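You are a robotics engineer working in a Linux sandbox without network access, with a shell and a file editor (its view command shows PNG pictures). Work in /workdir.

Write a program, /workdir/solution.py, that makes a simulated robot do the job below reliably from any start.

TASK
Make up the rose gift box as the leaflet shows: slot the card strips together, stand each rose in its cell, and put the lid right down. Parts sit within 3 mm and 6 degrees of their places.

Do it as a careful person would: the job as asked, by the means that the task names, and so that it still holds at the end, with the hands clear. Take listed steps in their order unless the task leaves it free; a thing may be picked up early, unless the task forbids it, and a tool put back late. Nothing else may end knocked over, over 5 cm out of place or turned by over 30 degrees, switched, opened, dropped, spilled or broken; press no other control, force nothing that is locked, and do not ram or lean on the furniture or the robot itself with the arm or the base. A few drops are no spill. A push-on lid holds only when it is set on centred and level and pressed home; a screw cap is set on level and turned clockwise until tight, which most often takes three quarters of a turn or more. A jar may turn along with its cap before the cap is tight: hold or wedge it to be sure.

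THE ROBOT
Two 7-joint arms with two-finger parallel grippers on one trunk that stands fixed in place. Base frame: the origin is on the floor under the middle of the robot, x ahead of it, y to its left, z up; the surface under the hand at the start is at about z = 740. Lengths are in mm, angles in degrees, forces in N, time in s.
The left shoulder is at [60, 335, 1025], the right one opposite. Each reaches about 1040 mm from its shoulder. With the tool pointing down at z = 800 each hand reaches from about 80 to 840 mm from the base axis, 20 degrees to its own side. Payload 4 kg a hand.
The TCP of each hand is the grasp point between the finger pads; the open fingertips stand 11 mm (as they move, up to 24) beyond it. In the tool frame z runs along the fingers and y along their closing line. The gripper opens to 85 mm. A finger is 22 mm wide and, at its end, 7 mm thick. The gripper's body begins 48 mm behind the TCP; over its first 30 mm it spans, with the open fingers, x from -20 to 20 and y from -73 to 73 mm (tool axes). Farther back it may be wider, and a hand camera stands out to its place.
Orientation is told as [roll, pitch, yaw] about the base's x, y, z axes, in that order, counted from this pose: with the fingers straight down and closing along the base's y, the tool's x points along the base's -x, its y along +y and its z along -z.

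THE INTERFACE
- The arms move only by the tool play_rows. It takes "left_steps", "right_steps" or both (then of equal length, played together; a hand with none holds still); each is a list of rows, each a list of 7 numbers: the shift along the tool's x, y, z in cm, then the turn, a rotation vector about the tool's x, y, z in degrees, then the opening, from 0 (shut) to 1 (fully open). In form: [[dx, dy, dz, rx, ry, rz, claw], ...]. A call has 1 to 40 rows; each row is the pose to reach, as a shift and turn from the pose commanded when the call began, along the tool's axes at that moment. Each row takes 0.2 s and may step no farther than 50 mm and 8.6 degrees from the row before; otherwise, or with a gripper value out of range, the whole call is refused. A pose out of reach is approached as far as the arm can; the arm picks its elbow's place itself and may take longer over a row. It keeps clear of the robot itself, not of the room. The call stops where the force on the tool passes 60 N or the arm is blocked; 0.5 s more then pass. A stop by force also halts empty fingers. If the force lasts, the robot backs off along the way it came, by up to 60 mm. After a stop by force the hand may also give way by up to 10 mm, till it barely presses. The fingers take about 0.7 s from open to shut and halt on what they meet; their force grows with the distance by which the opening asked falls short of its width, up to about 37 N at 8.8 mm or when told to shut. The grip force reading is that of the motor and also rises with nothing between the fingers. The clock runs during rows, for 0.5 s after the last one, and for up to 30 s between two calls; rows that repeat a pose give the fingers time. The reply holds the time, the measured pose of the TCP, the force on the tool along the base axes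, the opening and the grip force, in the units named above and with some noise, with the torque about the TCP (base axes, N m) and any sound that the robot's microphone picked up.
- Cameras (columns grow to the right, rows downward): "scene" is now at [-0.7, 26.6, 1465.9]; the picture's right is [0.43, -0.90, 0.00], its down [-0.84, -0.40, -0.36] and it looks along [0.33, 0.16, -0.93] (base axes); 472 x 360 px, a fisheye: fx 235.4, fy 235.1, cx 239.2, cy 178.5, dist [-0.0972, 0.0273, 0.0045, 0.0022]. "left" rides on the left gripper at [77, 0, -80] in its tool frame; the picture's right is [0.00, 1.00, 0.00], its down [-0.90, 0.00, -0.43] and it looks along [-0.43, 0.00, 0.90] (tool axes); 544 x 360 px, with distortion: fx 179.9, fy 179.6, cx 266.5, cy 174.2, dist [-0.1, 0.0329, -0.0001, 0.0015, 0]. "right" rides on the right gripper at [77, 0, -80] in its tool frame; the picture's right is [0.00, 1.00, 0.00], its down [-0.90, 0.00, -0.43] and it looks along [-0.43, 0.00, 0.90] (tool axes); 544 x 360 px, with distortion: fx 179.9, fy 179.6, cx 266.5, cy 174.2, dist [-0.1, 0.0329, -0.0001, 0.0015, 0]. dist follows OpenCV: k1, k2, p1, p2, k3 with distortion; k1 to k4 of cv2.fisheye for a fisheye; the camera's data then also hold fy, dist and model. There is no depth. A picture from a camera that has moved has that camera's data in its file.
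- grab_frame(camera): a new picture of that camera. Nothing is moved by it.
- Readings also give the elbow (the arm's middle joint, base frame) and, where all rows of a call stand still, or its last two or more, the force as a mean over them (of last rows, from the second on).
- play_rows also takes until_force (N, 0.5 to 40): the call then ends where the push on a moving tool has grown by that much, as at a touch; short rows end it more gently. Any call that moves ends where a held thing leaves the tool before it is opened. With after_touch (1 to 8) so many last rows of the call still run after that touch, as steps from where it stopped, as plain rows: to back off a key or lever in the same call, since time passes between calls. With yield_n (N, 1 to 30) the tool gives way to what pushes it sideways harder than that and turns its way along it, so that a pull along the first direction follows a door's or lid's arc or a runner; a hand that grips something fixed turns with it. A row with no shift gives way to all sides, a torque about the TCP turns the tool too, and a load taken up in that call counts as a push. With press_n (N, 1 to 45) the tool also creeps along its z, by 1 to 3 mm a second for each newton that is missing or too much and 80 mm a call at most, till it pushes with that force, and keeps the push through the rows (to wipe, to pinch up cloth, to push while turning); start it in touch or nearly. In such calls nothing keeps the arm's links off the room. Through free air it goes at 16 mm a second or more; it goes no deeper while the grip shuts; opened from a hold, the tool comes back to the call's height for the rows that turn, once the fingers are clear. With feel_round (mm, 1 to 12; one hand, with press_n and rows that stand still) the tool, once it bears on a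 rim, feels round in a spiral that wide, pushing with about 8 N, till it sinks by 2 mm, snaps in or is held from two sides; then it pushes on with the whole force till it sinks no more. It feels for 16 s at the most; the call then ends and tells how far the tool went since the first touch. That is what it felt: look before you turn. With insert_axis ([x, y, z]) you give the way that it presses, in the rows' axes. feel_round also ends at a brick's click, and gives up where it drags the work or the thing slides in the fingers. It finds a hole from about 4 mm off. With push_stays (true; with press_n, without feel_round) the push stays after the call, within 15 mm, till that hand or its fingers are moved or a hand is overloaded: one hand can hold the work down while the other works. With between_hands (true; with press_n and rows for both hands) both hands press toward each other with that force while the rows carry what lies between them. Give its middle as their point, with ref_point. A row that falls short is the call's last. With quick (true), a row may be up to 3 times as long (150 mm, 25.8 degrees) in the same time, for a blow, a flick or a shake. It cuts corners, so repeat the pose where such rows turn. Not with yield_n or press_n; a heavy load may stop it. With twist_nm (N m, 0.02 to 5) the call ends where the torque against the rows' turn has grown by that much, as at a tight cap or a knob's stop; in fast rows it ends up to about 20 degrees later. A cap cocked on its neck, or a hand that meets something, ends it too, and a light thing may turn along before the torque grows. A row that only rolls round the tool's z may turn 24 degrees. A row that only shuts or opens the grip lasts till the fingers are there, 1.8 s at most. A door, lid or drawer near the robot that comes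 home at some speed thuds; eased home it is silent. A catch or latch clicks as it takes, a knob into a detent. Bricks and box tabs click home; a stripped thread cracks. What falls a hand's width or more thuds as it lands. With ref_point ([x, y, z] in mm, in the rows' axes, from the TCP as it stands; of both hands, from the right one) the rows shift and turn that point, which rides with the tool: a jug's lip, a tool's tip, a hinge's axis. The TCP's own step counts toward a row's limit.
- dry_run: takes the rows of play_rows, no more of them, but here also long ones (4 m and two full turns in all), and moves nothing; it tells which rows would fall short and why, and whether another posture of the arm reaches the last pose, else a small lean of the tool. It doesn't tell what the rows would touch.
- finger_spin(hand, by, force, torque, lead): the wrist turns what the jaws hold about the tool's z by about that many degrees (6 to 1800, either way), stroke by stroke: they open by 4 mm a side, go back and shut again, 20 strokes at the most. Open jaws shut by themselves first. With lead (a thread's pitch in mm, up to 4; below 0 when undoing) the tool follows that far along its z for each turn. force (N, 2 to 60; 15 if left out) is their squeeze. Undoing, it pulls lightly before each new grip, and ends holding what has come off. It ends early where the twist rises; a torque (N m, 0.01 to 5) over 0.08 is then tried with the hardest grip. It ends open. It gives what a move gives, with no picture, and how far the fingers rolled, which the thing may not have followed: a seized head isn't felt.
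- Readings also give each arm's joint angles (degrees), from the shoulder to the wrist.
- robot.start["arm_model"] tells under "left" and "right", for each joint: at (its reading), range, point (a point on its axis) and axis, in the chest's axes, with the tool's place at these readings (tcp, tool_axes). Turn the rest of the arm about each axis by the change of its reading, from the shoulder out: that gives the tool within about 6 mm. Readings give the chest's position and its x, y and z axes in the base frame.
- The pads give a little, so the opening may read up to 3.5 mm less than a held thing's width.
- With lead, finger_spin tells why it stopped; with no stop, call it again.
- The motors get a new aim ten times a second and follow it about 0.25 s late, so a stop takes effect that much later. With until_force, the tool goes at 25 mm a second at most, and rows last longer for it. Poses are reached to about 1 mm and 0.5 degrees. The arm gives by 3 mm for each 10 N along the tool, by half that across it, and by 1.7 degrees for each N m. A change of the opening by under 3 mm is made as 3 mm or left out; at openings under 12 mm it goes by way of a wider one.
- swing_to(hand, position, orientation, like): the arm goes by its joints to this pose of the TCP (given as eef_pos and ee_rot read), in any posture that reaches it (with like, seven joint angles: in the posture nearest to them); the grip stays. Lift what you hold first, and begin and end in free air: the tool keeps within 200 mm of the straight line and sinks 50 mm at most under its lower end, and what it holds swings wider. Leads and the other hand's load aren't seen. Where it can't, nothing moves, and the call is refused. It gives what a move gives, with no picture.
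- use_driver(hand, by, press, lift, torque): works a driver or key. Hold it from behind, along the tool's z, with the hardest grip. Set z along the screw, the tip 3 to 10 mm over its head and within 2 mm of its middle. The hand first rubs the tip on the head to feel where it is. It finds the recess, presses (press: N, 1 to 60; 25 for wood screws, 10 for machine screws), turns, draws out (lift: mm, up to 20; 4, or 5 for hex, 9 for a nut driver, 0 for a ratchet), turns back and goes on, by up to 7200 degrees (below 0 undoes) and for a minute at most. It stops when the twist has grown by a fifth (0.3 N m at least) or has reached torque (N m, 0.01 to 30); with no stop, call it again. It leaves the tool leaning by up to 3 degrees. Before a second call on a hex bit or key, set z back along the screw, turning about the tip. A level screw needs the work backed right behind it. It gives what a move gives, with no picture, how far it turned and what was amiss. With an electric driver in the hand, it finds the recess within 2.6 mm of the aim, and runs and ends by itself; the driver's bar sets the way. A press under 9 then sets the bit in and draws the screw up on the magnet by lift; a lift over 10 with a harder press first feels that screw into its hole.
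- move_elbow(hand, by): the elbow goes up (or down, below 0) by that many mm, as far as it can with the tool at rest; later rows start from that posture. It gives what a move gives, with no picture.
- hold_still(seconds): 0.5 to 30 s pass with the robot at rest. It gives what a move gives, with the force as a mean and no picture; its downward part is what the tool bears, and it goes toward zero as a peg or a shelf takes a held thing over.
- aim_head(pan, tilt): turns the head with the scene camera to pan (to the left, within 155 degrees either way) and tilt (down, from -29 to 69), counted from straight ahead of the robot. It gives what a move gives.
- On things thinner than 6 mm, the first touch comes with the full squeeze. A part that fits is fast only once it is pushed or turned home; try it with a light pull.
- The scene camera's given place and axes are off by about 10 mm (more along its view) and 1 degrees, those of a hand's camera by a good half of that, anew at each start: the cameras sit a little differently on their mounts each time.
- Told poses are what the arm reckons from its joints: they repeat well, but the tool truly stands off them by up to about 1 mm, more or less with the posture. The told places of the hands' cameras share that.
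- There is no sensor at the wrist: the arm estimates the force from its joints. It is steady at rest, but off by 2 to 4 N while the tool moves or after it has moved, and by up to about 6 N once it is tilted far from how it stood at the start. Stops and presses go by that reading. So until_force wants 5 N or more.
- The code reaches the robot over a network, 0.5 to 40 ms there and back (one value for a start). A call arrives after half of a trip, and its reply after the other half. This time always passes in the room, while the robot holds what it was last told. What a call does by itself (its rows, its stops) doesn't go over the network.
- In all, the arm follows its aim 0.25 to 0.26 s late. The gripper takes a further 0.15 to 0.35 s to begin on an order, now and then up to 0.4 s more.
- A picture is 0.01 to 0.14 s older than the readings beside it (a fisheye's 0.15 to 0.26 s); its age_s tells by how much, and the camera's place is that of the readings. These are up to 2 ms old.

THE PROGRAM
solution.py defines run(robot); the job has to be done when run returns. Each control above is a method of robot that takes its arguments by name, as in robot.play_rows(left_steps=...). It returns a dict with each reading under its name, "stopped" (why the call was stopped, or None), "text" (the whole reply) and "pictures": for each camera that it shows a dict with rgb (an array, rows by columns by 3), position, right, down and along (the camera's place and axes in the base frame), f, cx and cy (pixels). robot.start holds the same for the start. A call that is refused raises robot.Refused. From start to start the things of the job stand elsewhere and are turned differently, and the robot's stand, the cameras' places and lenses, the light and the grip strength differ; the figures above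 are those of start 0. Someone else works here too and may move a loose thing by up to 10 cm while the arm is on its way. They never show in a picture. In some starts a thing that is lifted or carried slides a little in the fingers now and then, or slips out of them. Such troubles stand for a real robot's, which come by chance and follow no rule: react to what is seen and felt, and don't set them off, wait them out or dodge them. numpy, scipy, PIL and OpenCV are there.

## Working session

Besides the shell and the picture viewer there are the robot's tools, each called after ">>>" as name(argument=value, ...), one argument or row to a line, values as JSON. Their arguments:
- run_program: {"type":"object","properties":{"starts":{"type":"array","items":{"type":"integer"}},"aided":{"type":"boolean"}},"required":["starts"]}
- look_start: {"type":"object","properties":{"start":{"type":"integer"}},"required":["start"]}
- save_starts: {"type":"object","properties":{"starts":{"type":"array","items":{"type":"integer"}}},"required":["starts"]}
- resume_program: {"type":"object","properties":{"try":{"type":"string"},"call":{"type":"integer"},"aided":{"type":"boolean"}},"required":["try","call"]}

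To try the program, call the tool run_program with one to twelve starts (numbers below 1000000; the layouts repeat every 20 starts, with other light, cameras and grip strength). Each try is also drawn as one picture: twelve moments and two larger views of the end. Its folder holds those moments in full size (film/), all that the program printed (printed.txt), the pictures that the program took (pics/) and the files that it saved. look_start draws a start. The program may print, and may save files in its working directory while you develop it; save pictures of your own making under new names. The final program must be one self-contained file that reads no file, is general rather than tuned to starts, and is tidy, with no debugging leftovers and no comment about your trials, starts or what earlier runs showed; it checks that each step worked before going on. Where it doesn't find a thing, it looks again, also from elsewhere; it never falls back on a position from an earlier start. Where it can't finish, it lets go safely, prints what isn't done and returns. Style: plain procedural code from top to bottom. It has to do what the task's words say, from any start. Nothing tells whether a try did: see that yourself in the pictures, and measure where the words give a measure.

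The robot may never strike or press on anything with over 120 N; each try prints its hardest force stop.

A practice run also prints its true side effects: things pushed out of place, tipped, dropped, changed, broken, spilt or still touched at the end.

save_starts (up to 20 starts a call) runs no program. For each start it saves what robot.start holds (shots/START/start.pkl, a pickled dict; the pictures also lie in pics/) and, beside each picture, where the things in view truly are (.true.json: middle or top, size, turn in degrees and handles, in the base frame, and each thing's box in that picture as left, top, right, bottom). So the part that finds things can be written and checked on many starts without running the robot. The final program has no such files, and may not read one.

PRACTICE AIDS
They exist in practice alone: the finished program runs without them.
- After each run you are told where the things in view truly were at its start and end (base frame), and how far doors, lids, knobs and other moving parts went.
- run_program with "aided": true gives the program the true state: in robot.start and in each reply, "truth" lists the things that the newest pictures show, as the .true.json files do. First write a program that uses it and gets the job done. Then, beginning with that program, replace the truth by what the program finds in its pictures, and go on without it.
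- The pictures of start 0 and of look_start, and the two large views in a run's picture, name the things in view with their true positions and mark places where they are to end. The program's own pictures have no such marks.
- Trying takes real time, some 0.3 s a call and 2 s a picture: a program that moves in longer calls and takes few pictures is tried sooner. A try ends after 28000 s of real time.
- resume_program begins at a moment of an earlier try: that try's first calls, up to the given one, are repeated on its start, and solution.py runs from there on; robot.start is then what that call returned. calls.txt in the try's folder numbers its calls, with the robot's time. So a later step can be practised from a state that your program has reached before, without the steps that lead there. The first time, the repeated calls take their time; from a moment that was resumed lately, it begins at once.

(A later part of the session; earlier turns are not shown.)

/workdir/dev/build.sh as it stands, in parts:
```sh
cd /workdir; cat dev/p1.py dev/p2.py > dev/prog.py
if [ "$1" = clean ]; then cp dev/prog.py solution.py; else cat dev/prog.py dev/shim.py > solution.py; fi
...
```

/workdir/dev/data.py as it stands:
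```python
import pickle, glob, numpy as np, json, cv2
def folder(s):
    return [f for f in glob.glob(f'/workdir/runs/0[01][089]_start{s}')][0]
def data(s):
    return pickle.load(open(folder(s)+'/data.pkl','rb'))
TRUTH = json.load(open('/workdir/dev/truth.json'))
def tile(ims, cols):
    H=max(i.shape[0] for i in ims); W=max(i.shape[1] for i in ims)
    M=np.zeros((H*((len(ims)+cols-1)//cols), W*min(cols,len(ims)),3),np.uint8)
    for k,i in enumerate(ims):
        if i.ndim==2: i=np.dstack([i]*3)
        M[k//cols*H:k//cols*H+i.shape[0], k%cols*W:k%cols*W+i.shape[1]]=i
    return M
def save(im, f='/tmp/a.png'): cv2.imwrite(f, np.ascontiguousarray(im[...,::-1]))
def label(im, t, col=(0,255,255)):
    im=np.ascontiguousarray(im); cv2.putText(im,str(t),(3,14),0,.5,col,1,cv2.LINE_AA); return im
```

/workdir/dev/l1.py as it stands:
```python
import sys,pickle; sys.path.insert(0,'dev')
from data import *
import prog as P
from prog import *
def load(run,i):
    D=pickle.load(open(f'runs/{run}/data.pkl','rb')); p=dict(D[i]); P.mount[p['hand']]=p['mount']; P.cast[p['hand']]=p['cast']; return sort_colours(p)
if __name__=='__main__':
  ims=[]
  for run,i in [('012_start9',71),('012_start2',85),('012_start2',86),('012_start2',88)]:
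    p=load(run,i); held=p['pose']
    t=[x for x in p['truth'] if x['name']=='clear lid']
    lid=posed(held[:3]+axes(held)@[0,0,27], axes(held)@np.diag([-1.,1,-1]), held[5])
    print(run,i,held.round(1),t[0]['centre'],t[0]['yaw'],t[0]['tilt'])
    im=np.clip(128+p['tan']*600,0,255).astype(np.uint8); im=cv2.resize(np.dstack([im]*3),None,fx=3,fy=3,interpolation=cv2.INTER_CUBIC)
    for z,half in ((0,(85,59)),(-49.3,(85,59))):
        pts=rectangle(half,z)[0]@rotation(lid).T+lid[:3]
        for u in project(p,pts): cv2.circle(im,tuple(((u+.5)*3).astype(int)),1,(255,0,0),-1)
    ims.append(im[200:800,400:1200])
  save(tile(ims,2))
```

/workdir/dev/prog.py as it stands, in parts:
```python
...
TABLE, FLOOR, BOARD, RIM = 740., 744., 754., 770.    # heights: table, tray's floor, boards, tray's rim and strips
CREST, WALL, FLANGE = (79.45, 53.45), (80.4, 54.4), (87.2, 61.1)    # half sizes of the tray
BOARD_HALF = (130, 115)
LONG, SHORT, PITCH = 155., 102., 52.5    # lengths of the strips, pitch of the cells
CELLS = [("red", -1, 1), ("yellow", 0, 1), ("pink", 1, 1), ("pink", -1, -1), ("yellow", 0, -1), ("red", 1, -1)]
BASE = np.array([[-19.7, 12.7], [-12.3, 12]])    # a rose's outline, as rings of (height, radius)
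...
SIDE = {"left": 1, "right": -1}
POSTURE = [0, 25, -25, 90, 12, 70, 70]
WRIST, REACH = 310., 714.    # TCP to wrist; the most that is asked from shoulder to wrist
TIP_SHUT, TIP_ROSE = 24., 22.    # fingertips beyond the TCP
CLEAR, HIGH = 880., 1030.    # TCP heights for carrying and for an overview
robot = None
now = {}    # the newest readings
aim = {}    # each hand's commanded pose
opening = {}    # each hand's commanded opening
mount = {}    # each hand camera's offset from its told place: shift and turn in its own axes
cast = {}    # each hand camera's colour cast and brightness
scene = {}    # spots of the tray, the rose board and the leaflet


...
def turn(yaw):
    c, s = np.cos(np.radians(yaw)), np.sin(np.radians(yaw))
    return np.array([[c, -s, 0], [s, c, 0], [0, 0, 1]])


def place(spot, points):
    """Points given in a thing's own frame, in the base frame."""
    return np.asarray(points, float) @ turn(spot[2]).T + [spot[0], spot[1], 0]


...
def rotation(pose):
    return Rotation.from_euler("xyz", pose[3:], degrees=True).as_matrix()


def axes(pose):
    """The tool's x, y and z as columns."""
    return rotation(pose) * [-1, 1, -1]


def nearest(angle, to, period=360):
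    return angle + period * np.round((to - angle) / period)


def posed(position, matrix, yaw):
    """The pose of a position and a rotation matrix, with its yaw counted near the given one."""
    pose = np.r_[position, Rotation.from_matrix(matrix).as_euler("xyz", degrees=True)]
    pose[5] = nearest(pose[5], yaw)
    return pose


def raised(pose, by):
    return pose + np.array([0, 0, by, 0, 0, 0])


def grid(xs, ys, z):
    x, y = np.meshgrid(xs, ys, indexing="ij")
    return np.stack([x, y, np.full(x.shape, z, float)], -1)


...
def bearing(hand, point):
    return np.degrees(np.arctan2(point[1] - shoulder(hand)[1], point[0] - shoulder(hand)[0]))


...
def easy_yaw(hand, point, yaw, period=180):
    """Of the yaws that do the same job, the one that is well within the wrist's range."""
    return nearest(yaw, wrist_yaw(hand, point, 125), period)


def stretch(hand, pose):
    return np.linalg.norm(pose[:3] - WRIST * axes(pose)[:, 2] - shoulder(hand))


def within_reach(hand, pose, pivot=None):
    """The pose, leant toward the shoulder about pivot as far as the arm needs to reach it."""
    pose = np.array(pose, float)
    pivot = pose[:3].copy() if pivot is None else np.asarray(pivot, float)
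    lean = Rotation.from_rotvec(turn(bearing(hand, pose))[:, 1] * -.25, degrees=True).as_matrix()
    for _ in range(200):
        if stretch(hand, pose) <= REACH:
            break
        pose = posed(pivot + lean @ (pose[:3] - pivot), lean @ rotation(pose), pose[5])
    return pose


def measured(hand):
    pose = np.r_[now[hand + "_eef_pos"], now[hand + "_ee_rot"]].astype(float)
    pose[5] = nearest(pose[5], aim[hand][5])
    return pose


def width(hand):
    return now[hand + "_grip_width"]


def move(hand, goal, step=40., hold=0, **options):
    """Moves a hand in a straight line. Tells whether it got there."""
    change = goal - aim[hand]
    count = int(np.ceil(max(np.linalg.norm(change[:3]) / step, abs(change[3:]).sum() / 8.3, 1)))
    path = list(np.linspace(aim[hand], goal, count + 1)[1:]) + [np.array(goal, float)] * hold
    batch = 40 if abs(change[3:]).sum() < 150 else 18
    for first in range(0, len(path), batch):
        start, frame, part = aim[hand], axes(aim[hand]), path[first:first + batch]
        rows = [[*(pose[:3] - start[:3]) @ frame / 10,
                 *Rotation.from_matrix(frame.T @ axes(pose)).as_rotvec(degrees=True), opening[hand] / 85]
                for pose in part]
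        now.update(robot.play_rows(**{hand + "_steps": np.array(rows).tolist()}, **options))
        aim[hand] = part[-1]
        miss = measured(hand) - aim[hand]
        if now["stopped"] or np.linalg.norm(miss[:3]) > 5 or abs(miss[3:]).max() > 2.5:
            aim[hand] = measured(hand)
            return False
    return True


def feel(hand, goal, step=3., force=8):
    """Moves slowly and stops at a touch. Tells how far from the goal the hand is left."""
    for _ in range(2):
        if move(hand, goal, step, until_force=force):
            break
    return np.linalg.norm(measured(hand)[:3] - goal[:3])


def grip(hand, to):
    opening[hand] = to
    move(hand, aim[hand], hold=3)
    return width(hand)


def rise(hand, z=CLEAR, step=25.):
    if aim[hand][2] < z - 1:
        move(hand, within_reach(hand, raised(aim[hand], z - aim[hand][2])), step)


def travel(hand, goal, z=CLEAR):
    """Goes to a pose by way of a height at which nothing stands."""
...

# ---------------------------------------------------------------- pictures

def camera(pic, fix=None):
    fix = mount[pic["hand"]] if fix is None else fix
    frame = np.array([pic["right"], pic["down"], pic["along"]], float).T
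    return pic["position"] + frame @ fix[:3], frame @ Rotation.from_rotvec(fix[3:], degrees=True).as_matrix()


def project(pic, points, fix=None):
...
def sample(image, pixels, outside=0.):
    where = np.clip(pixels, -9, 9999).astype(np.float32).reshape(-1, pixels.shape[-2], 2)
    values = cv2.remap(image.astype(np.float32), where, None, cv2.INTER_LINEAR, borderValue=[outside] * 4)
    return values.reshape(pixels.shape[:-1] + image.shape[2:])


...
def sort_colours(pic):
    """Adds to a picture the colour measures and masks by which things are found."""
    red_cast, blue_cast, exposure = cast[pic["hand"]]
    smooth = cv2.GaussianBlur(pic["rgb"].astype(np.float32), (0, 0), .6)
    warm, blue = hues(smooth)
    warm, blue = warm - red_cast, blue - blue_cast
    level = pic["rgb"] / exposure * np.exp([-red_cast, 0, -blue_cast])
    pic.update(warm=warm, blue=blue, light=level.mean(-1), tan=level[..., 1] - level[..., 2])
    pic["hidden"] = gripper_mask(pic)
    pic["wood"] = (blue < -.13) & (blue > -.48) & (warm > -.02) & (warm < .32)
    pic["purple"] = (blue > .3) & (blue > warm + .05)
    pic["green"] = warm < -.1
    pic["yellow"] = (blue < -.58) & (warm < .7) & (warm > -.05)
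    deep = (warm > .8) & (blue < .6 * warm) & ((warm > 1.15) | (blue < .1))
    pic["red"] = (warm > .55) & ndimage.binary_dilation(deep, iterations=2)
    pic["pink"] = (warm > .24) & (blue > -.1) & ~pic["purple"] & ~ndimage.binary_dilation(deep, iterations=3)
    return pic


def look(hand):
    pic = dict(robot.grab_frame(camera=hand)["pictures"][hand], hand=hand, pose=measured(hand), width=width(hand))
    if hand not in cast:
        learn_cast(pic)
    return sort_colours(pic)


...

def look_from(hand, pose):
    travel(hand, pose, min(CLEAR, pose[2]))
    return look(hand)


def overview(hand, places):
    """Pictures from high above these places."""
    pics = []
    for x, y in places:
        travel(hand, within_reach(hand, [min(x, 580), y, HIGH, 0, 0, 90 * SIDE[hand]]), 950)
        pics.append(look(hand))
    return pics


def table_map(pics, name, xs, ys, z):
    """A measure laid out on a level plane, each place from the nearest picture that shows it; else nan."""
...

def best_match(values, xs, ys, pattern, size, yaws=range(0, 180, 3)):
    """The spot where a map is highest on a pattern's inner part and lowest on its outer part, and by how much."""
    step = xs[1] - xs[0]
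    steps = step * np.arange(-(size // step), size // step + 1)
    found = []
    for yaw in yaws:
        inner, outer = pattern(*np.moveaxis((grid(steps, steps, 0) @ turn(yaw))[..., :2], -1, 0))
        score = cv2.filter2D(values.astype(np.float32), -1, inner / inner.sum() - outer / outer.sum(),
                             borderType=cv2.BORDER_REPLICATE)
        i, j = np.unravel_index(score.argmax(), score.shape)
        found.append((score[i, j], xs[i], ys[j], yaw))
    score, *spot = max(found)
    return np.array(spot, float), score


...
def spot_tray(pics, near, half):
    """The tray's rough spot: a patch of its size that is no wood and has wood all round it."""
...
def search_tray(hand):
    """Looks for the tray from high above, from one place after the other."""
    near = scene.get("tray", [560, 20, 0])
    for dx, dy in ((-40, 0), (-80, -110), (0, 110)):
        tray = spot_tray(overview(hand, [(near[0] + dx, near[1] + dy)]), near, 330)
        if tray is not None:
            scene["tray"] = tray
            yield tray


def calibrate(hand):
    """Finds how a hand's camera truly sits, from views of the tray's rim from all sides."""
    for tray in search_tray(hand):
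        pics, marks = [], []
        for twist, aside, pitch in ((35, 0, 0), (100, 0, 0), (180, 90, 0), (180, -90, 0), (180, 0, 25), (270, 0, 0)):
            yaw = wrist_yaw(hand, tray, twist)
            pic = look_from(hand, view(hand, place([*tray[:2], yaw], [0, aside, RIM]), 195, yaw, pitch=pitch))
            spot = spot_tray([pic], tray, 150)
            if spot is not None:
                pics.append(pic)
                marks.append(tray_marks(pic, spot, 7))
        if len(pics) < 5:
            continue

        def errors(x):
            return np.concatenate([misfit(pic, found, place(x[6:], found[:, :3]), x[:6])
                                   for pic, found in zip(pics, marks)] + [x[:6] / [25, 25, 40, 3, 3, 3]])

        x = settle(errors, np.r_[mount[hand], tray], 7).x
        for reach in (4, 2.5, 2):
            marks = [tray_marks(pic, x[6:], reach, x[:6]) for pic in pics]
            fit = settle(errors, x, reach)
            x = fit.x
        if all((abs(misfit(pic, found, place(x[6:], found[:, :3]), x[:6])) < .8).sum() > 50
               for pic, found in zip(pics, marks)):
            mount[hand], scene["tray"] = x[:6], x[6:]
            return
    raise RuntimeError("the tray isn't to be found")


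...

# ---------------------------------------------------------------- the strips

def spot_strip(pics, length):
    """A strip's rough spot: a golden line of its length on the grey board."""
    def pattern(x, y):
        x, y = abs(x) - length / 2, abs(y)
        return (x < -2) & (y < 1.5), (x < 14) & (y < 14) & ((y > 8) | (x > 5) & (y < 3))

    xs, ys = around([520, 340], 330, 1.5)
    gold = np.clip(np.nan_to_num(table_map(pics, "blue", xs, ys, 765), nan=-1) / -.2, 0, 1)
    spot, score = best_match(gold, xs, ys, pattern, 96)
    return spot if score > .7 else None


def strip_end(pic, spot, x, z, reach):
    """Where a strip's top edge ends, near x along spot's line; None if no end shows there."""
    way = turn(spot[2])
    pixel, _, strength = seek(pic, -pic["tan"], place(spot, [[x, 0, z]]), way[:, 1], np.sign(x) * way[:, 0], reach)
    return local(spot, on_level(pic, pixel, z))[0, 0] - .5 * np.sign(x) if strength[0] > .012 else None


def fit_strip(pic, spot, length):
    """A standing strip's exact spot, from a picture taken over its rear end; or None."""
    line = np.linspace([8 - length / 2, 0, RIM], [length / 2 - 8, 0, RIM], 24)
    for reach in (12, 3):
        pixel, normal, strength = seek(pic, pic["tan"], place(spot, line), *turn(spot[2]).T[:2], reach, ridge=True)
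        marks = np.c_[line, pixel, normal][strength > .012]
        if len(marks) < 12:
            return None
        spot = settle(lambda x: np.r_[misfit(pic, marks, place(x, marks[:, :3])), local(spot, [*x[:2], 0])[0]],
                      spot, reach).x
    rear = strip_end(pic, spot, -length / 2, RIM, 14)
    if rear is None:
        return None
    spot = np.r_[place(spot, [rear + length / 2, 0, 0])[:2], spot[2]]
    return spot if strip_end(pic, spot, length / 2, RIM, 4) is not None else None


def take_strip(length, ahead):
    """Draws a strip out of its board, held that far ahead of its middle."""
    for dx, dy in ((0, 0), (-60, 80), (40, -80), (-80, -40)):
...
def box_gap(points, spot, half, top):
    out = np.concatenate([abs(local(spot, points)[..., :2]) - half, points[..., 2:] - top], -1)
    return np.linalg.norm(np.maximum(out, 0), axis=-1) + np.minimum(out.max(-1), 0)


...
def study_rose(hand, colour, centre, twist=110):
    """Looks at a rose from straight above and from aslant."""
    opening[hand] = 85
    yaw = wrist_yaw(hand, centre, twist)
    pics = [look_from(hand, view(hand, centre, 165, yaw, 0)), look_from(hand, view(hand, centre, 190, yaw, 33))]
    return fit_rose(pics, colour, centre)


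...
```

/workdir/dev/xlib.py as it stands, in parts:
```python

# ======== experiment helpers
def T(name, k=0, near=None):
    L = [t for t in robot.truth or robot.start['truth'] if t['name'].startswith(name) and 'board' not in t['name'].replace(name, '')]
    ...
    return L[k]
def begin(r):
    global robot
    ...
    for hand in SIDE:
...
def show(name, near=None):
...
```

View /tmp/a.png

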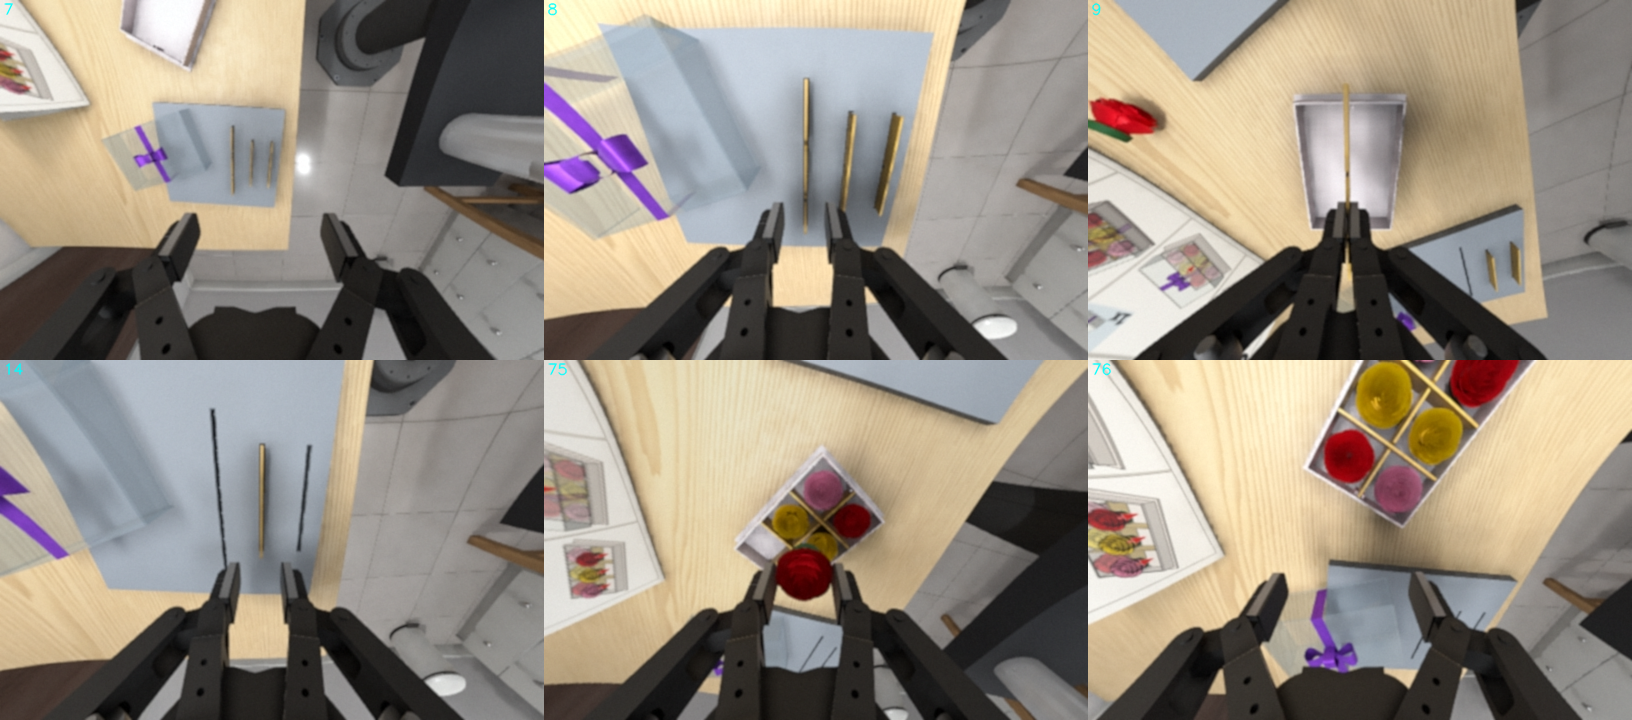

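```bash
cd /workdir && cp dev/p1.py dev/old_p1.txt && cp dev/p2.py dev/old_p2.txt && python3 - <<'E'
s=open('dev/p1.py').read()
def rep(a,b):
    global s
    assert s.count(a)==1,(s.count(a),a); s=s.replace(a,b)
def cut(a,b,new):
    global s
    i=s.index(a); j=s.index(b,i) if b else len(s); s=s[:i]+new+s[j:]
rep('''LONG, SHORT, PITCH = 155., 102., 52.5    # lengths of the strips, pitch of the cells
''','''LONG, SHORT, TALL, PITCH = 155., 102., 26., 52.5    # the strips' lengths and height, the cells' pitch
SLOTS = [(LONG, 0, 0), (SHORT, -PITCH / 2, 90), (SHORT, PITCH / 2, 90)]    # length, place along the tray, turn
''')
rep('''WRIST, REACH = 310., 714.    # TCP to wrist; the most that is asked from shoulder to wrist
''','''WRIST = 310.    # from the TCP to the wrist
NEAR, REACH = 250., 714.    # the least and the most that is asked from shoulder to wrist
''')
rep('''mount = {}    # each''','''taken = {}    # for a hand that holds a thing: where and how it took it
parked = set()    # the hands that are out of the way
mount = {}    # each''')
rep('''scene = {}    # spots of the tray, the rose board and the leaflet
''','''scene = {}    # where the tray, the boards and the leaflet were last seen


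class Hitch(Exception):
    """A step has gone wrong and has to be begun again with a fresh look."""
''')
rep('''def grid(xs, ys, z):''','''def backed(pose, by):
    """The pose, drawn back along the fingers."""
    return np.r_[pose[:3] - by * axes(pose)[:, 2], pose[3:]]


def grid(xs, ys, z):''')
cut('def within_reach(','def measured(','''def strain(hand, pose):
    """How far a pose is beyond the arm's reach or too near to its shoulder; below 0 where it is neither."""
    return max(stretch(hand, pose) - REACH, NEAR - stretch(hand, pose))


def within_reach(hand, pose, pivot=None):
    """The pose, leant about pivot toward the shoulder or away from it as far as the arm needs."""
    pose = np.array(pose, float)
    pivot = pose[:3].copy() if pivot is None else np.asarray(pivot, float)
    way = turn(bearing(hand, pose))[:, 1] * (-1 if stretch(hand, pose) > REACH else 1)
    lean = Rotation.from_rotvec(way / 4, degrees=True).as_matrix()
    for _ in range(200):
        if strain(hand, pose) <= 0:
            break
        pose = posed(pivot + lean @ (pose[:3] - pivot), lean @ rotation(pose), pose[5])
    return pose


''')
cut('def move(hand','# ---------------------------------------------------------------- pictures','''def move(hand, goal, step=40., hold=0, **options):
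    """Moves a hand in a straight line. Tells whether it got there."""
    parked.discard(hand)
    change = goal - aim[hand]
    count = int(np.ceil(max(np.linalg.norm(change[:3]) / step, abs(change[3:]).sum() / 8.3, 1)))
    path = list(np.linspace(aim[hand], goal, count + 1)[1:]) + [np.array(goal, float)] * hold
    batch = 40 if abs(change[3:]).sum() < 150 else 18
    for first in range(0, len(path), batch):
        start, frame, part = aim[hand], axes(aim[hand]), path[first:first + batch]
        rows = [[*(pose[:3] - start[:3]) @ frame / 10,
                 *Rotation.from_matrix(frame.T @ axes(pose)).as_rotvec(degrees=True), opening[hand] / 85]
                for pose in part]
        now.update(robot.play_rows(**{hand + "_steps": np.array(rows).tolist()}, **options))
        aim[hand] = part[-1]
        miss = measured(hand) - aim[hand]
        short = now["stopped"] or np.linalg.norm(miss[:3]) > 5 or abs(miss[3:]).max() > 2.5
        if short:
            aim[hand] = measured(hand)
        if hand in taken and width(hand) < taken[hand]["least"]:
            del taken[hand]
            raise Hitch("it has slipped out of the hand")
        if now["stopped"] and not options:
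            raise Hitch(now["stopped"])
        if short:
            return False
    return True


def feel(hand, goal, step=3., force=8):
    """Moves slowly and stops at a touch. Tells how far from the goal the hand is left."""
    for _ in range(2):
        if move(hand, goal, step, until_force=force):
            break
    return np.linalg.norm(measured(hand)[:3] - goal[:3])


def grip(hand, to):
    opening[hand] = to
    move(hand, aim[hand], hold=5)
    return width(hand)


def rise(hand, z=CLEAR, step=25.):
    if aim[hand][2] < z - 1:
        move(hand, within_reach(hand, raised(aim[hand], z - aim[hand][2])), step)


def park(hand):
    """Takes a hand up and aside, and puts its arm into the usual posture."""
    if hand in parked:
        return
    rise(hand, 950)
    pose = np.array([400, 380 * SIDE[hand], HIGH, 0, 0, 90 * SIDE[hand]])
    if abs(aim[hand][1]) < 300 and aim[hand][2] < HIGH - 20 or aim[hand][0] > 550:
        move(hand, np.r_[pose[:2], HIGH, 0, 0, aim[hand][5]])
    now.update(robot.swing_to(hand=hand, position=pose[:3].tolist(), orientation=pose[3:].tolist(), like=POSTURE))
    aim[hand] = pose
    parked.add(hand)


def travel(hand, goal, z=CLEAR):
    """Goes to a pose by way of a height at which nothing stands, once the other hand is out of the way."""
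    park("right" if hand == "left" else "left")
    rise(hand, z)
    if goal[2] < z - 1:
        move(hand, within_reach(hand, raised(goal, z - goal[2])))
    return move(hand, goal, hold=1)


def take(hand, pose, wide, shut, least, most, down=0):
    """Feels its way to a grasp, or up to down beyond it, grips and lifts. Tells whether it holds a thing."""
    opening[hand] = wide
    travel(hand, within_reach(hand, backed(pose, 40)), 850)
    if down:
        feel(hand, backed(pose, 5))
    if feel(hand, backed(pose, -down), 1.5 if down else 4, 6 if down else 8) < down + 3:
        if least < grip(hand, shut) < most:
            taken[hand] = {"pose": measured(hand), "wide": wide, "least": least}
            move(hand, within_reach(hand, raised(aim[hand], 45)), 6)
            return True
        grip(hand, wide)
    move(hand, within_reach(hand, backed(pose, 40)), 10)
    return False


def release(hand, wide):
    del taken[hand]
    grip(hand, wide)
    move(hand, within_reach(hand, backed(aim[hand], 35)), 8)


def set_down(hand, pose, wide, z=CLEAR):
    """Lowers what a hand holds to a pose or till it touches, and lets go."""
    travel(hand, within_reach(hand, raised(pose, 35)), z)
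    feel(hand, pose)
    release(hand, wide)


def empty_hands():
    """Puts back what the hands hold, and parks them."""
    for hand in list(taken):
        set_down(hand, taken[hand]["pose"], taken[hand]["wide"])
    for hand in SIDE:
        park(hand)


def persist(what, tries, step, *arguments):
    """Repeats a step till it finds its work done."""
    for attempt in range(tries):
        try:
            empty_hands()
            if step(attempt, *arguments):
                return
        except (Hitch, robot.Refused) as hitch:
            print(f"{what}: {hitch}")
    raise Hitch(f"{what} has failed")


''')
cut('''    pic["yellow"] = (blue''','''    deep = (warm > .8)''','''    tawny, bright = (warm < .7) & (warm > -.05), blue < -1.12
    pic["yellow"] = tawny & (blue < -.58) & ndimage.binary_dilation(tawny & bright, iterations=2)
    pic["gold"] = tawny & (blue < -.5) & ~ndimage.binary_dilation(bright, iterations=4)
''')
rep('''        travel(hand, within_reach(hand, [min(x, 580)''','''        opening[hand] = 85
        travel(hand, within_reach(hand, [min(x, 580)''')
rep('''    for dx, dy in ((-40, 0), (-80, -110), (0, 110)):
        tray = spot_tray(overview(hand, [(near[0] + dx, near[1] + dy)]), near, 330)
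''','''    for dx, dy in ((-40, 0), (-80, -90), (0, 90)):
        places = [(near[0] + dx, near[1] + dy + aside * SIDE[hand]) for aside in (90, -40)]
        tray = spot_tray(overview(hand, places), near, 330)
''')
s=s.replace('raise RuntimeError("the tray isn\'t to be found")','raise Hitch("the tray isn\'t to be found")')
rep('''        opening[hand] = 85
        travel(hand, within_reach(hand, [min(x, 580), y, HIGH, 0, 0, 90 * SIDE[hand]]), 950)
        pics.append(look(hand))
''','''        pose = within_reach(hand, [min(x, 580), y, HIGH, 0, 0, 90 * SIDE[hand]])
        pics.append(look_from(hand, pose, 950))
''')
rep('''def look_from(hand, pose):
    travel(hand, pose, min(CLEAR, pose[2]))
''','''def look_from(hand, pose, z=CLEAR):
    rise(hand, min(z, pose[2]))
    if hand not in taken:
        opening[hand] = 85
    travel(hand, pose, min(z, pose[2]))
''')
cut('# ---------------------------------------------------------------- the strips',None,'''# ---------------------------------------------------------------- the strips
# A strip's pose is that of the middle of its top edge; its x runs along it and its z up its face.

def on_strip(strip, points):
    return strip[:3] + np.asarray(points, float) @ rotation(strip).T


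def strip_corners(strip, length, tall=TALL):
    return on_strip(strip, np.array([[-1, 0, 0], [1, 0, 0], [1, 0, -1], [-1, 0, -1]]) * [length / 2, 0, tall])


def seat(slot):
    """The pose of a strip that sits in this slot."""
    return np.r_[place(scene["tray"], [slot[1], 0, RIM]), 0, 0, scene["tray"][2] + slot[2]]


def hide_seated(pic, slots):
    """Marks the strips that sit in these slots as hidden, so that only loose ones show."""
    mask = np.zeros(pic["hidden"].shape, np.uint8)
    for slot in slots:
        cv2.fillConvexPoly(mask, project(pic, strip_corners(seat(slot), slot[0])).round().astype(np.int32), 1)
    pic["hidden"] |= ndimage.binary_dilation(mask, iterations=3)
    return pic


def spot_strip(pics, length):
    """A strip's rough spot: a golden line of its length, at the tray if one lies there; or None."""
    def pattern(x, y):
        x, y = abs(x) - length / 2, abs(y)
        return (x < -3) & (y < 1.5), (x > 9) & (x < 18) & (y < 3)

    xs, ys = np.arange(220, 800, 1.5), np.arange(scene["tray"][1] - 190, 620, 1.5)
    gold = np.nan_to_num([table_map([pic], "gold", xs, ys, 760) for pic in pics]).max(0)
    at_tray = box_gap(grid(xs, ys, 760), scene["tray"], FLANGE, RIM) < 0
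    spot, score = best_match(gold, xs, ys, pattern, 99, allowed=at_tray)
    if score < .5:
        spot, score = best_match(gold, xs, ys, pattern, 99)
    return spot if score > .6 else None


def strip_border(pic, spot, length):
    """Points round the golden patch at a spot, as they show on the level of the rim."""
    flat = grid(np.arange(-length / 2 - 30, length / 2 + 30, .5), np.arange(-50, 50, .5), RIM)
    pixels = project(pic, place(spot, flat))
    hidden = sample(pic["hidden"], pixels, 1) > 0
    parts, _ = ndimage.label((sample(pic["blue"], pixels) < -.48) & (sample(pic["gold"], pixels) > 0) & ~hidden)
    core = parts[(abs(flat[..., 0]) < length / 2 - 10) & (abs(flat[..., 1]) < 9)]
    patch = ndimage.binary_fill_holes(np.isin(parts, core[core > 0]))
    border = patch & ~ndimage.binary_erosion(patch | hidden)
    return place(spot, flat[border])[::3, :2]


def border_gaps(pic, border, corners):
    """How far the points of a border lie outside the figure that these corners make in a picture."""
    origin = camera(pic)[0]
    corners = (origin + (corners - origin) * (RIM - origin[2]) / (corners[:, 2:] - origin[2]))[:, :2]
    sides, offsets = np.roll(corners, -1, 0) - corners, border[:, None] - corners
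    share = np.clip((offsets * sides).sum(-1) / ((sides ** 2).sum(-1) + 1e-9), 0, 1)
    distance = np.linalg.norm(offsets - share[..., None] * sides, axis=-1).min(1)
    inside = abs(np.sign(sides[:, 0] * offsets[..., 1] - sides[:, 1] * offsets[..., 0]).sum(1)) == 4
    return np.where(inside, -distance, distance)


def fit_strip(pics, spot, length):
    """A strip's pose from its outlines in several pictures; or None."""
    borders = [(pic, strip_border(pic, spot, length)) for pic in pics]
    borders = [(pic, border) for pic, border in borders if len(border) > length * .6]
    if len(borders) < 2:
        return None

    def errors(x):
        corners = strip_corners(x[:6], length, x[6])
        gaps = [border_gaps(pic, border, corners) - x[7] for pic, border in borders]
        return np.concatenate(gaps + [np.full(60, x[7] - .5)])

    limits = [-np.inf] * 6 + [14, -2], [np.inf] * 6 + [TALL + 1, 2]
    fits = []
    for roll, top in ((0, RIM), (-45, 765), (45, 765), (90, 750)):
        start = np.r_[place(spot, [0, -12 * np.sin(np.radians(roll)), top]), roll, 0, spot[2], 23, .5]
        rough = least_squares(errors, start, bounds=limits, loss="soft_l1", max_nfev=25)
        fits.append(least_squares(errors, rough.x, bounds=limits, loss="cauchy", f_scale=.7, max_nfev=25))
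    fit = min(fits, key=lambda fit: fit.cost)
    strip, middle = fit.x[:6], on_strip(fit.x[:6], [0, 0, -fit.x[6] / 2])
    if (abs(fit.fun) < 1).mean() < .55 or not TABLE - 4 < middle[2] < 850:
        return None
    flipped = np.r_[2 * middle - strip[:3], nearest(strip[3] + 180, 0), strip[4:]]
    strip[3] = nearest(strip[3], 0)
    if 50 < abs(strip[3]) < 130:
        return max(strip, flipped, key=lambda pose: notches(pics, pose, length))
    return min(strip, flipped, key=lambda pose: abs(pose[3]))


def notches(pics, strip, length):
    """How clearly the notches show where they belong: two at a long strip's top, one at a short strip's foot."""
    score = 0
    for x, z in ((-PITCH / 2, -7), (PITCH / 2, -7)) if length == LONG else ((0, 7 - TALL),):
        points = on_strip(strip, grid(x + np.arange(-9, 9.1), z + np.arange(-3, 4), 0)[..., [0, 2, 1]])
        for pic in pics:
            profile = sample(pic["blue"], project(pic, points)).mean(1)
            score += profile[6:-6].max() - np.median(profile)
    return score


def study_strip(spot, length, seated):
    """Looks at a strip from four places across it. Gives its pose, or None."""
    spot = np.r_[spot[:2], easy_yaw("left", spot, spot[2])]
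    poses = [np.r_[place(spot, [47, aside, CLEAR]), 0, 0, spot[2]] for aside in (-120, -45, 45, 120)]
    pics = [look_from("left", within_reach("left", pose, place(spot, [0, 0, RIM]))) for pose in poses]
    return fit_strip([hide_seated(pic, seated) for pic in pics], spot, length)


def reverse(strip):
    """The same pose of a strip, counted from its other end."""
    return np.r_[strip[:3], -strip[3:5], strip[5] + 180]
''')
rep('''def best_match(values, xs, ys, pattern, size, yaws=range(0, 180, 3)):''','''def best_match(values, xs, ys, pattern, size, yaws=range(0, 180, 3), allowed=True):''')
rep('''borderType=cv2.BORDER_REPLICATE)''','''borderType=cv2.BORDER_REPLICATE) * allowed''')
open('dev/p1.py','w').write(s)
E
cat > dev/x3.py <<'E'
import os
def st(t): return '%s y%.0f t%d z%s' % (np.round(t['centre'],1).tolist(), t['yaw'], t['tilt'], t['foot_top_z'])
def seek_all(tag, length, seated):
    tr = scene['tray']; n0 = len(_PICS)
    pics = [hide_seated(p, seated) for p in overview('left', [(400, 350), (570, 350), (570, tr[1] + 40), (400, tr[1] + 40)])]
    spot = spot_strip(pics, length)
    name = 'long card' if length == LONG else 'short card'
    t = T(name, 0, aim['left'] * 0 + np.r_[_DROP[0][:2], 0, 0, 0, 0])
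    s = study_strip(np.r_[t['centre'][:2], t['yaw']] + [2, -2, 2], length, seated)
    print(tag, 'pic', n0, 'true', st(t), 'spot', spot, 'fit', None if s is None else np.r_[on_strip(s, [0, 0, -13]), s[3:]])
    return t
_DROP = [np.array([560, 300.])]
def drop(name, pose, k=0):
    t = T(name, 0, _DROP[0] if k == 0 else np.array([0, 400.])); spot = np.r_[t['centre'][:2], easy_yaw('left', t['centre'], t['yaw'])]
    g = np.r_[place(spot, [0, 0, t['foot_top_z'][1] - 11 + TIP_SHUT]), 0, 0, spot[2]]
    if t['tilt'] > 50: ok = take('left', np.r_[spot[:2], t['centre'][2] + 22, 0, 0, spot[2]], 34, 24.5, 25.2, 29, 4)
    else: ok = take('left', g, 20, 0, 1, 5)
    if not ok: print('not taken'); return
    pose = np.array(pose, float); pose[5] = easy_yaw('left', pose, pose[5])
    travel('left', pose); release('left', 40); _DROP[0] = pose
def _run(r):
    begin(r)
    park('right'); park('left'); calibrate('left'); park('left')
    tr = scene['tray']; b = T('card strip board'); board = np.r_[b['centre'][:2], nearest(b['yaw'] + 90, 0, 180)]
    seek_all('groove long', LONG, [])
    def at(x, y, z, roll, yaw): return [*place(tr, [x, y, z]), roll, 0, tr[2] + yaw]
    drop('long card', at(12, 3, 825, 0, 0)); seek_all('rim long', LONG, [])
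    drop('long card', at(0, 0, 786, 0, 0)); seek_all('seated long', LONG, [])
    _DROP[0] = np.array([0, 400.]); seek_all('groove short', SHORT, SLOTS[:1])
    drop('short card', at(-24, 6, 830, 0, 93)); seek_all('across', SHORT, SLOTS[:1])
    drop('short card', at(0, 27, 812, 25, 0)); seek_all('in half', SHORT, SLOTS[:1])
    drop('short card', [*place(board, [-80, -150, 820]), 30, 0, 20], 1); seek_all('table', SHORT, SLOTS[:1])
    drop('short card', [*place(board, [-80, -40, 860]), 15, 0, 50]); seek_all('board', SHORT, SLOTS[:1])
E
cat > dev/xb.sh <<'E'
cd /workdir; cat dev/p1.py dev/p2.py > dev/prog.py; cat dev/prog.py dev/shim.py dev/xlib.py $1 > solution.py; python3 -m py_compile solution.py
E
sh dev/xb.sh dev/x3.py
```

```text
(no output)
```

>>> run_program(
  starts=[1,2,5],
  aided=true,
)

```text
start 1: the program crashed; ended at 252 s after 189 calls; force stops 0; side effects: none; picture: runs/017_start1/film.png
truly, at the start (base frame, mm): gift tray middle [648.0, 108.0, 755.0], turned 61.0 degrees; long card strip middle [566.0, 391.0, 757.0], turned -94.0 degrees; short card strip middle [527.0, 394.0, 757.0], turned -94.0 degrees; short card strip middle [487.0, 396.0, 757.0], turned -94.0 degrees; rolled rose middle [830.0, -67.0, 763.0], turned -62.0 degrees; rolled rose middle [586.0, -77.0, 774.0], turned 54.0 degrees; rolled rose middle [666.0, -180.0, 774.0], turned -88.0 degrees; rolled rose middle [553.0, -297.0, 774.0], turned 21.0 degrees; rolled rose middle [664.0, -363.0, 760.0], turned 110.0 degrees; rolled rose middle [581.0, -206.0, 774.0], turned -53.0 degrees; clear lid middle [710.0, 358.0, 789.0], turned 16.0 degrees; gift rose board middle [616.0, -182.0, 747.0], turned -88.0 degrees; card strip board middle [596.0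, 389.0, 747.0], turned -94.0 degrees
truly, at the end (base frame, mm): gift tray middle [645.0, 103.0, 755.0], turned 61.0 degrees; long card strip middle [634.0, 122.0, 759.0], turned -119.0 degrees; short card strip middle [519.0, 215.0, 741.0], turned 20.0 degrees; short card strip middle [619.0, 56.0, 756.0], turned -43.0 degrees; rolled rose middle [830.0, -67.0, 763.0], turned -62.0 degrees; rolled rose middle [586.0, -77.0, 774.0], turned 54.0 degrees; rolled rose middle [666.0, -180.0, 774.0], turned -88.0 degrees; rolled rose middle [553.0, -297.0, 774.0], turned 21.0 degrees; rolled rose middle [664.0, -363.0, 760.0], turned 110.0 degrees; rolled rose middle [581.0, -206.0, 774.0], turned -53.0 degrees; clear lid middle [711.0, 357.0, 789.0], turned 16.0 degrees; card strip board middle [598.0, 389.0, 747.0], turned -94.0 degrees; satin petal box middle [510.0, -605.0, 755.0], turned -91.0 degrees; gift rose board middle [616.0, -182.0, 747.0], turned -88.0 degrees; hair clip box middle [610.0, -605.0, 756.0], turned -90.0 degrees
-94 t0 z[744.0, 770.0] spot None fit [ 5.66208912e+02  3.91923690e+02  7.56479489e+02 -1.44012028e+00
 -1.23581629e-01  8.57547449e+01]
rim long pic 16 true [649.0, 118.0, 771.0] y-119 t10 z[744.0, 797.0] spot None fit [650.22887878 121.79264475 768.9848856   -2.53106552 -10.36401837
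  60.98017504]
not taken
seated long pic 24 true [649.0, 118.0, 771.0] y-119 t10 z[744.0, 797.0] spot None fit [647.55434767 117.26999875 768.28347642  -2.23846039 -10.43436623
  60.9799711 ]
groove short pic 32 true [487.0, 396.0, 757.0] y-94 t0 z[744.0, 770.0] spot None fit [ 4.85702885e+02  3.94906093e+02  7.56672392e+02 -5.08393994e-01
 -1.66531782e-01  8.57315075e+01]
across pic 40 true [622.0, 61.0, 755.0] y-42 t87 z[744.0, 767.0] spot [623.5        105.77681911  72.        ] fit [624.18086225  62.45280261 756.40560578 -83.69425052 -10.47423275
 137.66930789]
not taken
in half pic 48 true [619.0, 56.0, 756.0] y-43 t87 z[744.0, 767.0] spot [625.         108.77681911  51.        ] fit None
table pic 56 true [517.0, 219.0, 741.0] y20 t90 z[740.0, 742.0] spot [620.5         98.27681911  72.        ] fit [516.33688879 220.65277124 740.49859838  98.43355228   1.70615963
  20.3098001 ]
Traceback (most recent call last):
  File "solution.py", line 1199, in run
    try: _run(_Spy(r))
         ~~~~^^^^^^^^^
  File "solution.py", line 1253, in _run
    drop('short card', [*place(board, [-80, -40, 860]), 15, 0, 50]); seek_all('board', SHORT, SLOTS[:1])
    ~~~~^^^^^^^^^^^^^^^^^^^^^^^^^^^^^^^^^^^^^^^^^^^^^^^^^^^^^^^^^^^
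  File "solution.py", line 1236, in drop
    if t['tilt'] > 50: ok = take('left', np.r_[spot[:2], t['centre'][2] + 22, 0, 0, spot[2]], 34, 24.5, 25.2, 29, 4)
                            ~~~~^^^^^^^^^^^^^^^^^^^^^^^^^^^^^^^^^^^^^^^^^^^^^^^^^^^^^^^^^^^^^^^^^^^^^^^^^^^^^^^^^^^^
  File "solution.py", line 231, in take
    if least < grip(hand, shut) < most:
               ~~~~^^^^^^^^^^^^
  File "solution.py", line 193, in grip
    move(hand, aim[hand], hold=5)
    ~~~~^^^^^^^^^^^^^^^^^^^^^^^^^
  File "solution.py", line 1186, in move
    ok = _move(hand, goal, *a, **k)
  File "solution.py", line 177, in move
    raise Hitch(now["stopped"])
<run_path>.Hitch: stopped in row 2 (left hand): the held thing left the tool; the commanded pose is now the measured one

start 2: the program ran to its end; ended at 273 s after 207 calls; force stops 0; side effects: none; picture: runs/017_start2/film.png
truly, at the start (base frame, mm): gift tray middle [570.0, 1.0, 755.0], turned -176.0 degrees; long card strip middle [478.0, 252.0, 757.0], turned -90.0 degrees; short card strip middle [438.0, 252.0, 757.0], turned -90.0 degrees; short card strip middle [398.0, 252.0, 757.0], turned -90.0 degrees; rolled rose middle [632.0, -140.0, 760.0], turned 99.0 degrees; rolled rose middle [530.0, -245.0, 774.0], turned -7.0 degrees; rolled rose middle [551.0, -339.0, 774.0], turned -13.0 degrees; rolled rose middle [442.0, -477.0, 760.0], turned -58.0 degrees; rolled rose middle [646.0, -449.0, 760.0], turned 55.0 degrees; rolled rose middle [477.0, -301.0, 774.0], turned -103.0 degrees; clear lid middle [654.0, 191.0, 785.0], turned 97.0 degrees; card strip board middle [508.0, 252.0, 747.0], turned -90.0 degrees; gift rose board middle [525.0, -312.0, 747.0], turned -103.0 degrees; gift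 box leaflet middle [862.0, -2.0, 873.0], turned -82.0 degrees
truly, at the end (base frame, mm): gift tray middle [565.0, 0.0, 755.0], turned -176.0 degrees; long card strip middle [576.0, 19.0, 759.0], turned -176.0 degrees; short card strip middle [422.0, 116.0, 741.0], turned -174.0 degrees; short card strip middle [515.0, -4.0, 755.0], turned -103.0 degrees; rolled rose middle [632.0, -140.0, 760.0], turned 99.0 degrees; rolled rose middle [530.0, -245.0, 774.0], turned -7.0 degrees; rolled rose middle [551.0, -339.0, 774.0], turned -13.0 degrees; rolled rose middle [442.0, -477.0, 760.0], turned -58.0 degrees; rolled rose middle [646.0, -449.0, 760.0], turned 55.0 degrees; rolled rose middle [477.0, -301.0, 774.0], turned -103.0 degrees; clear lid middle [659.0, 187.0, 784.0], turned 95.0 degrees; card strip board middle [506.0, 252.0, 747.0], turned -90.0 degrees; gift rose board middle [525.0, -312.0, 747.0], turned -103.0 degrees; satin petal box middle [410.0, -705.0, 755.0], turned -91.0 degrees; hair clip box middle [510.0, -705.0, 756.0], turned -90.0 degrees
groove long pic 8 true [478.0, 252.0, 757.0] y-90 t0 z[744.0, 770.0] spot [398.5       225.0243196  90.       ] fit [ 4.78610094e+02  2.51734143e+02  7.55528967e+02 -7.17343331e-01
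 -3.10068733e-01  8.98221281e+01]
rim long pic 16 true [580.0, 4.0, 771.0] y-176 t10 z[744.0, 798.0] spot [398.5       226.5243196  90.       ] fit [581.19336603   2.86818537 769.50972883  -1.17375638 -10.00602354
   4.46241529]
not taken
seated long pic 24 true [580.0, 4.0, 771.0] y-176 t10 z[744.0, 798.0] spot [398.5       228.0243196  90.       ] fit [581.33791555   2.94264779 771.05696943  -0.88045346 -10.03287339
   4.49161625]
groove short pic 32 true [397.0, 252.0, 757.0] y-90 t0 z[744.0, 770.0] spot [398.5       252.0243196  90.       ] fit [ 3.98375282e+02  2.51353943e+02  7.55364003e+02 -1.02948679e+00
 -4.07858047e-01  8.97744914e+01]
across pic 40 true [519.0, -3.0, 755.0] y-102 t82 z[744.0, 766.0] spot [589.         21.0243196   6.       ] fit [520.30136003  -3.6176076  753.99770704 -83.50515066  -8.9177239
  77.49235681]
not taken
in half pic 48 true [515.0, -4.0, 755.0] y-103 t82 z[744.0, 767.0] spot [581.5        16.5243196   0.       ] fit [516.46540615  -3.8689695  754.77523484 -83.27448367  -8.9217715
  77.28483293]
table pic 56 true [422.0, 116.0, 741.0] y-174 t90 z[740.0, 742.0] spot [584.5        19.5243196   0.       ] fit [422.71984623 113.81188524 741.39448912 -77.84337832   1.13904823
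   5.91392863]
not taken
board pic 64 true [422.0, 116.0, 741.0] y-174 t90 z[740.0, 742.0] spot [580.         18.0243196 177.       ] fit [422.78757499 113.53402671 741.19717175 -76.87158316   1.29405014
   6.02680158]

start 5: the program crashed; ended at 153 s after 111 calls; force stops 0; side effects: none; picture: runs/017_start5/film.png
truly, at the start (base frame, mm): gift tray middle [485.0, -56.0, 755.0], turned -179.0 degrees; long card strip middle [375.0, 234.0, 757.0], turned -82.0 degrees; short card strip middle [335.0, 228.0, 757.0], turned -82.0 degrees; short card strip middle [295.0, 222.0, 757.0], turned -82.0 degrees; rolled rose middle [463.0, -134.0, 761.0], turned 158.0 degrees; rolled rose middle [347.0, -147.0, 760.0], turned -69.0 degrees; rolled rose middle [483.0, -355.0, 774.0], turned 110.0 degrees; rolled rose middle [374.0, -412.0, 774.0], turned 52.0 degrees; rolled rose middle [560.0, -448.0, 760.0], turned -172.0 degrees; rolled rose middle [390.0, -333.0, 774.0], turned -83.0 degrees; clear lid middle [534.0, 208.0, 789.0], turned 160.0 degrees; gift rose board middle [440.0, -327.0, 747.0], turned -83.0 degrees; card strip board middle [404.0, 238.0, 747.0], turned -82.0 degrees; gift box leaflet middle [758.0, -41.0, 873.0], turned -91.0 degrees
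truly, at the end (base frame, mm): gift tray middle [485.0, -56.0, 755.0], turned -179.0 degrees; long card strip middle [493.0, -53.0, 771.0], turned -179.0 degrees; short card strip middle [334.0, 228.0, 757.0], turned -82.0 degrees; short card strip middle [376.0, 60.0, 741.0], turned -84.0 degrees; rolled rose middle [463.0, -134.0, 761.0], turned 158.0 degrees; rolled rose middle [347.0, -147.0, 760.0], turned -69.0 degrees; rolled rose middle [483.0, -355.0, 774.0], turned 110.0 degrees; rolled rose middle [374.0, -412.0, 774.0], turned 52.0 degrees; rolled rose middle [560.0, -448.0, 760.0], turned -172.0 degrees; rolled rose middle [390.0, -333.0, 774.0], turned -83.0 degrees; clear lid middle [534.0, 208.0, 789.0], turned 160.0 degrees; card strip board middle [404.0, 238.0, 747.0], turned -82.0 degrees; gift rose board middle [440.0, -327.0, 747.0], turned -83.0 degrees; gift box leaflet middle [758.0, -41.0, 873.0], turned -91.0 degrees; hair clip box middle [410.0, -705.0, 756.0], turned -90.0 degrees; satin petal box middle [310.0, -705.0, 755.0], turned -91.0 degrees
groove long pic 8 true [375.0, 234.0, 757.0] y-82 t0 z[744.0, 770.0] spot [373.         236.67378354  99.        ] fit [ 3.74136147e+02  2.31783549e+02  7.56549727e+02 -6.82509965e-01
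 -3.70868590e-01  9.83002417e+01]
rim long pic 16 true [493.0, -53.0, 771.0] y-179 t10 z[744.0, 797.0] spot [292.         232.17378354  96.        ] fit [492.18432325 -47.3230748  773.1521807   94.09180185  -9.88506813
   1.11545694]
not taken
seated long pic 24 true [493.0, -53.0, 771.0] y-179 t10 z[744.0, 797.0] spot [292.         238.17378354  96.        ] fit [491.20392727 -53.4257203  768.45331966  -1.8618836  -10.04484095
   1.02665782]
groove short pic 32 true [295.0, 222.0, 757.0] y-82 t0 z[744.0, 770.0] spot [293.5        221.67378354  99.        ] fit [ 2.94872805e+02  2.20136664e+02  7.56425337e+02 -6.75522658e-01
 -2.09660793e-01  9.82380368e+01]
Traceback (most recent call last):
  File "solution.py", line 1199, in run
    try: _run(_Spy(r))
         ~~~~^^^^^^^^^
  File "solution.py", line 1250, in _run
    drop('short card', at(-24, 6, 830, 0, 93)); seek_all('across', SHORT, SLOTS[:1])
    ~~~~^^^^^^^^^^^^^^^^^^^^^^^^^^^^^^^^^^^^^^
  File "solution.py", line 1240, in drop
    travel('left', pose); release('left', 40); _DROP[0] = pose
    ~~~~~~^^^^^^^^^^^^^^
  File "solution.py", line 220, in travel
    move(hand, within_reach(hand, raised(goal, z - goal[2])))
    ~~~~^^^^^^^^^^^^^^^^^^^^^^^^^^^^^^^^^^^^^^^^^^^^^^^^^^^^^
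  File "solution.py", line 1186, in move
    ok = _move(hand, goal, *a, **k)
  File "solution.py", line 175, in move
    raise Hitch("it has slipped out of the hand")
<run_path>.Hitch: it has slipped out of the hand
```

```bash
cd /workdir && python3 - <<'E'
import sys; sys.path.insert(0,'dev')
from l1 import *
ims=[]
for run,idx in (('017_start1',(8,9,20,21,44)),('017_start5',(8,9,20,22,23)),('017_start2',(8,9,12,60,62))):
    row=[];row2=[]
    for i in idx:
        p=load(run,i); im=p['rgb'].copy(); 
        b=np.clip(-p['blue']/1.2*255,0,255).astype(np.uint8); b=np.dstack([b]*3); b[p['gold']]=(255,128,0); b[p['blue']<-1.12]=(0,0,255)
        t=[x for x in p['truth'] if 'card strip' in x['name'] and 'board' not in x['name']]
        t.sort(key=lambda x:np.linalg.norm(np.array(x['centre'])-p['pose'][:3]))
        u,v=project(p,t[0]['centre']).astype(int); u=np.clip(u,75,544-75); v=np.clip(v,80,280)
        f=lambda a: cv2.resize(a[v-80:v+80,u-75:u+75],None,fx=1,fy=1,interpolation=cv2.INTER_NEAREST)
        ims+= [label(f(im),i),f(b)]
save(tile(ims,10))
E
```

```text
(no output)
```

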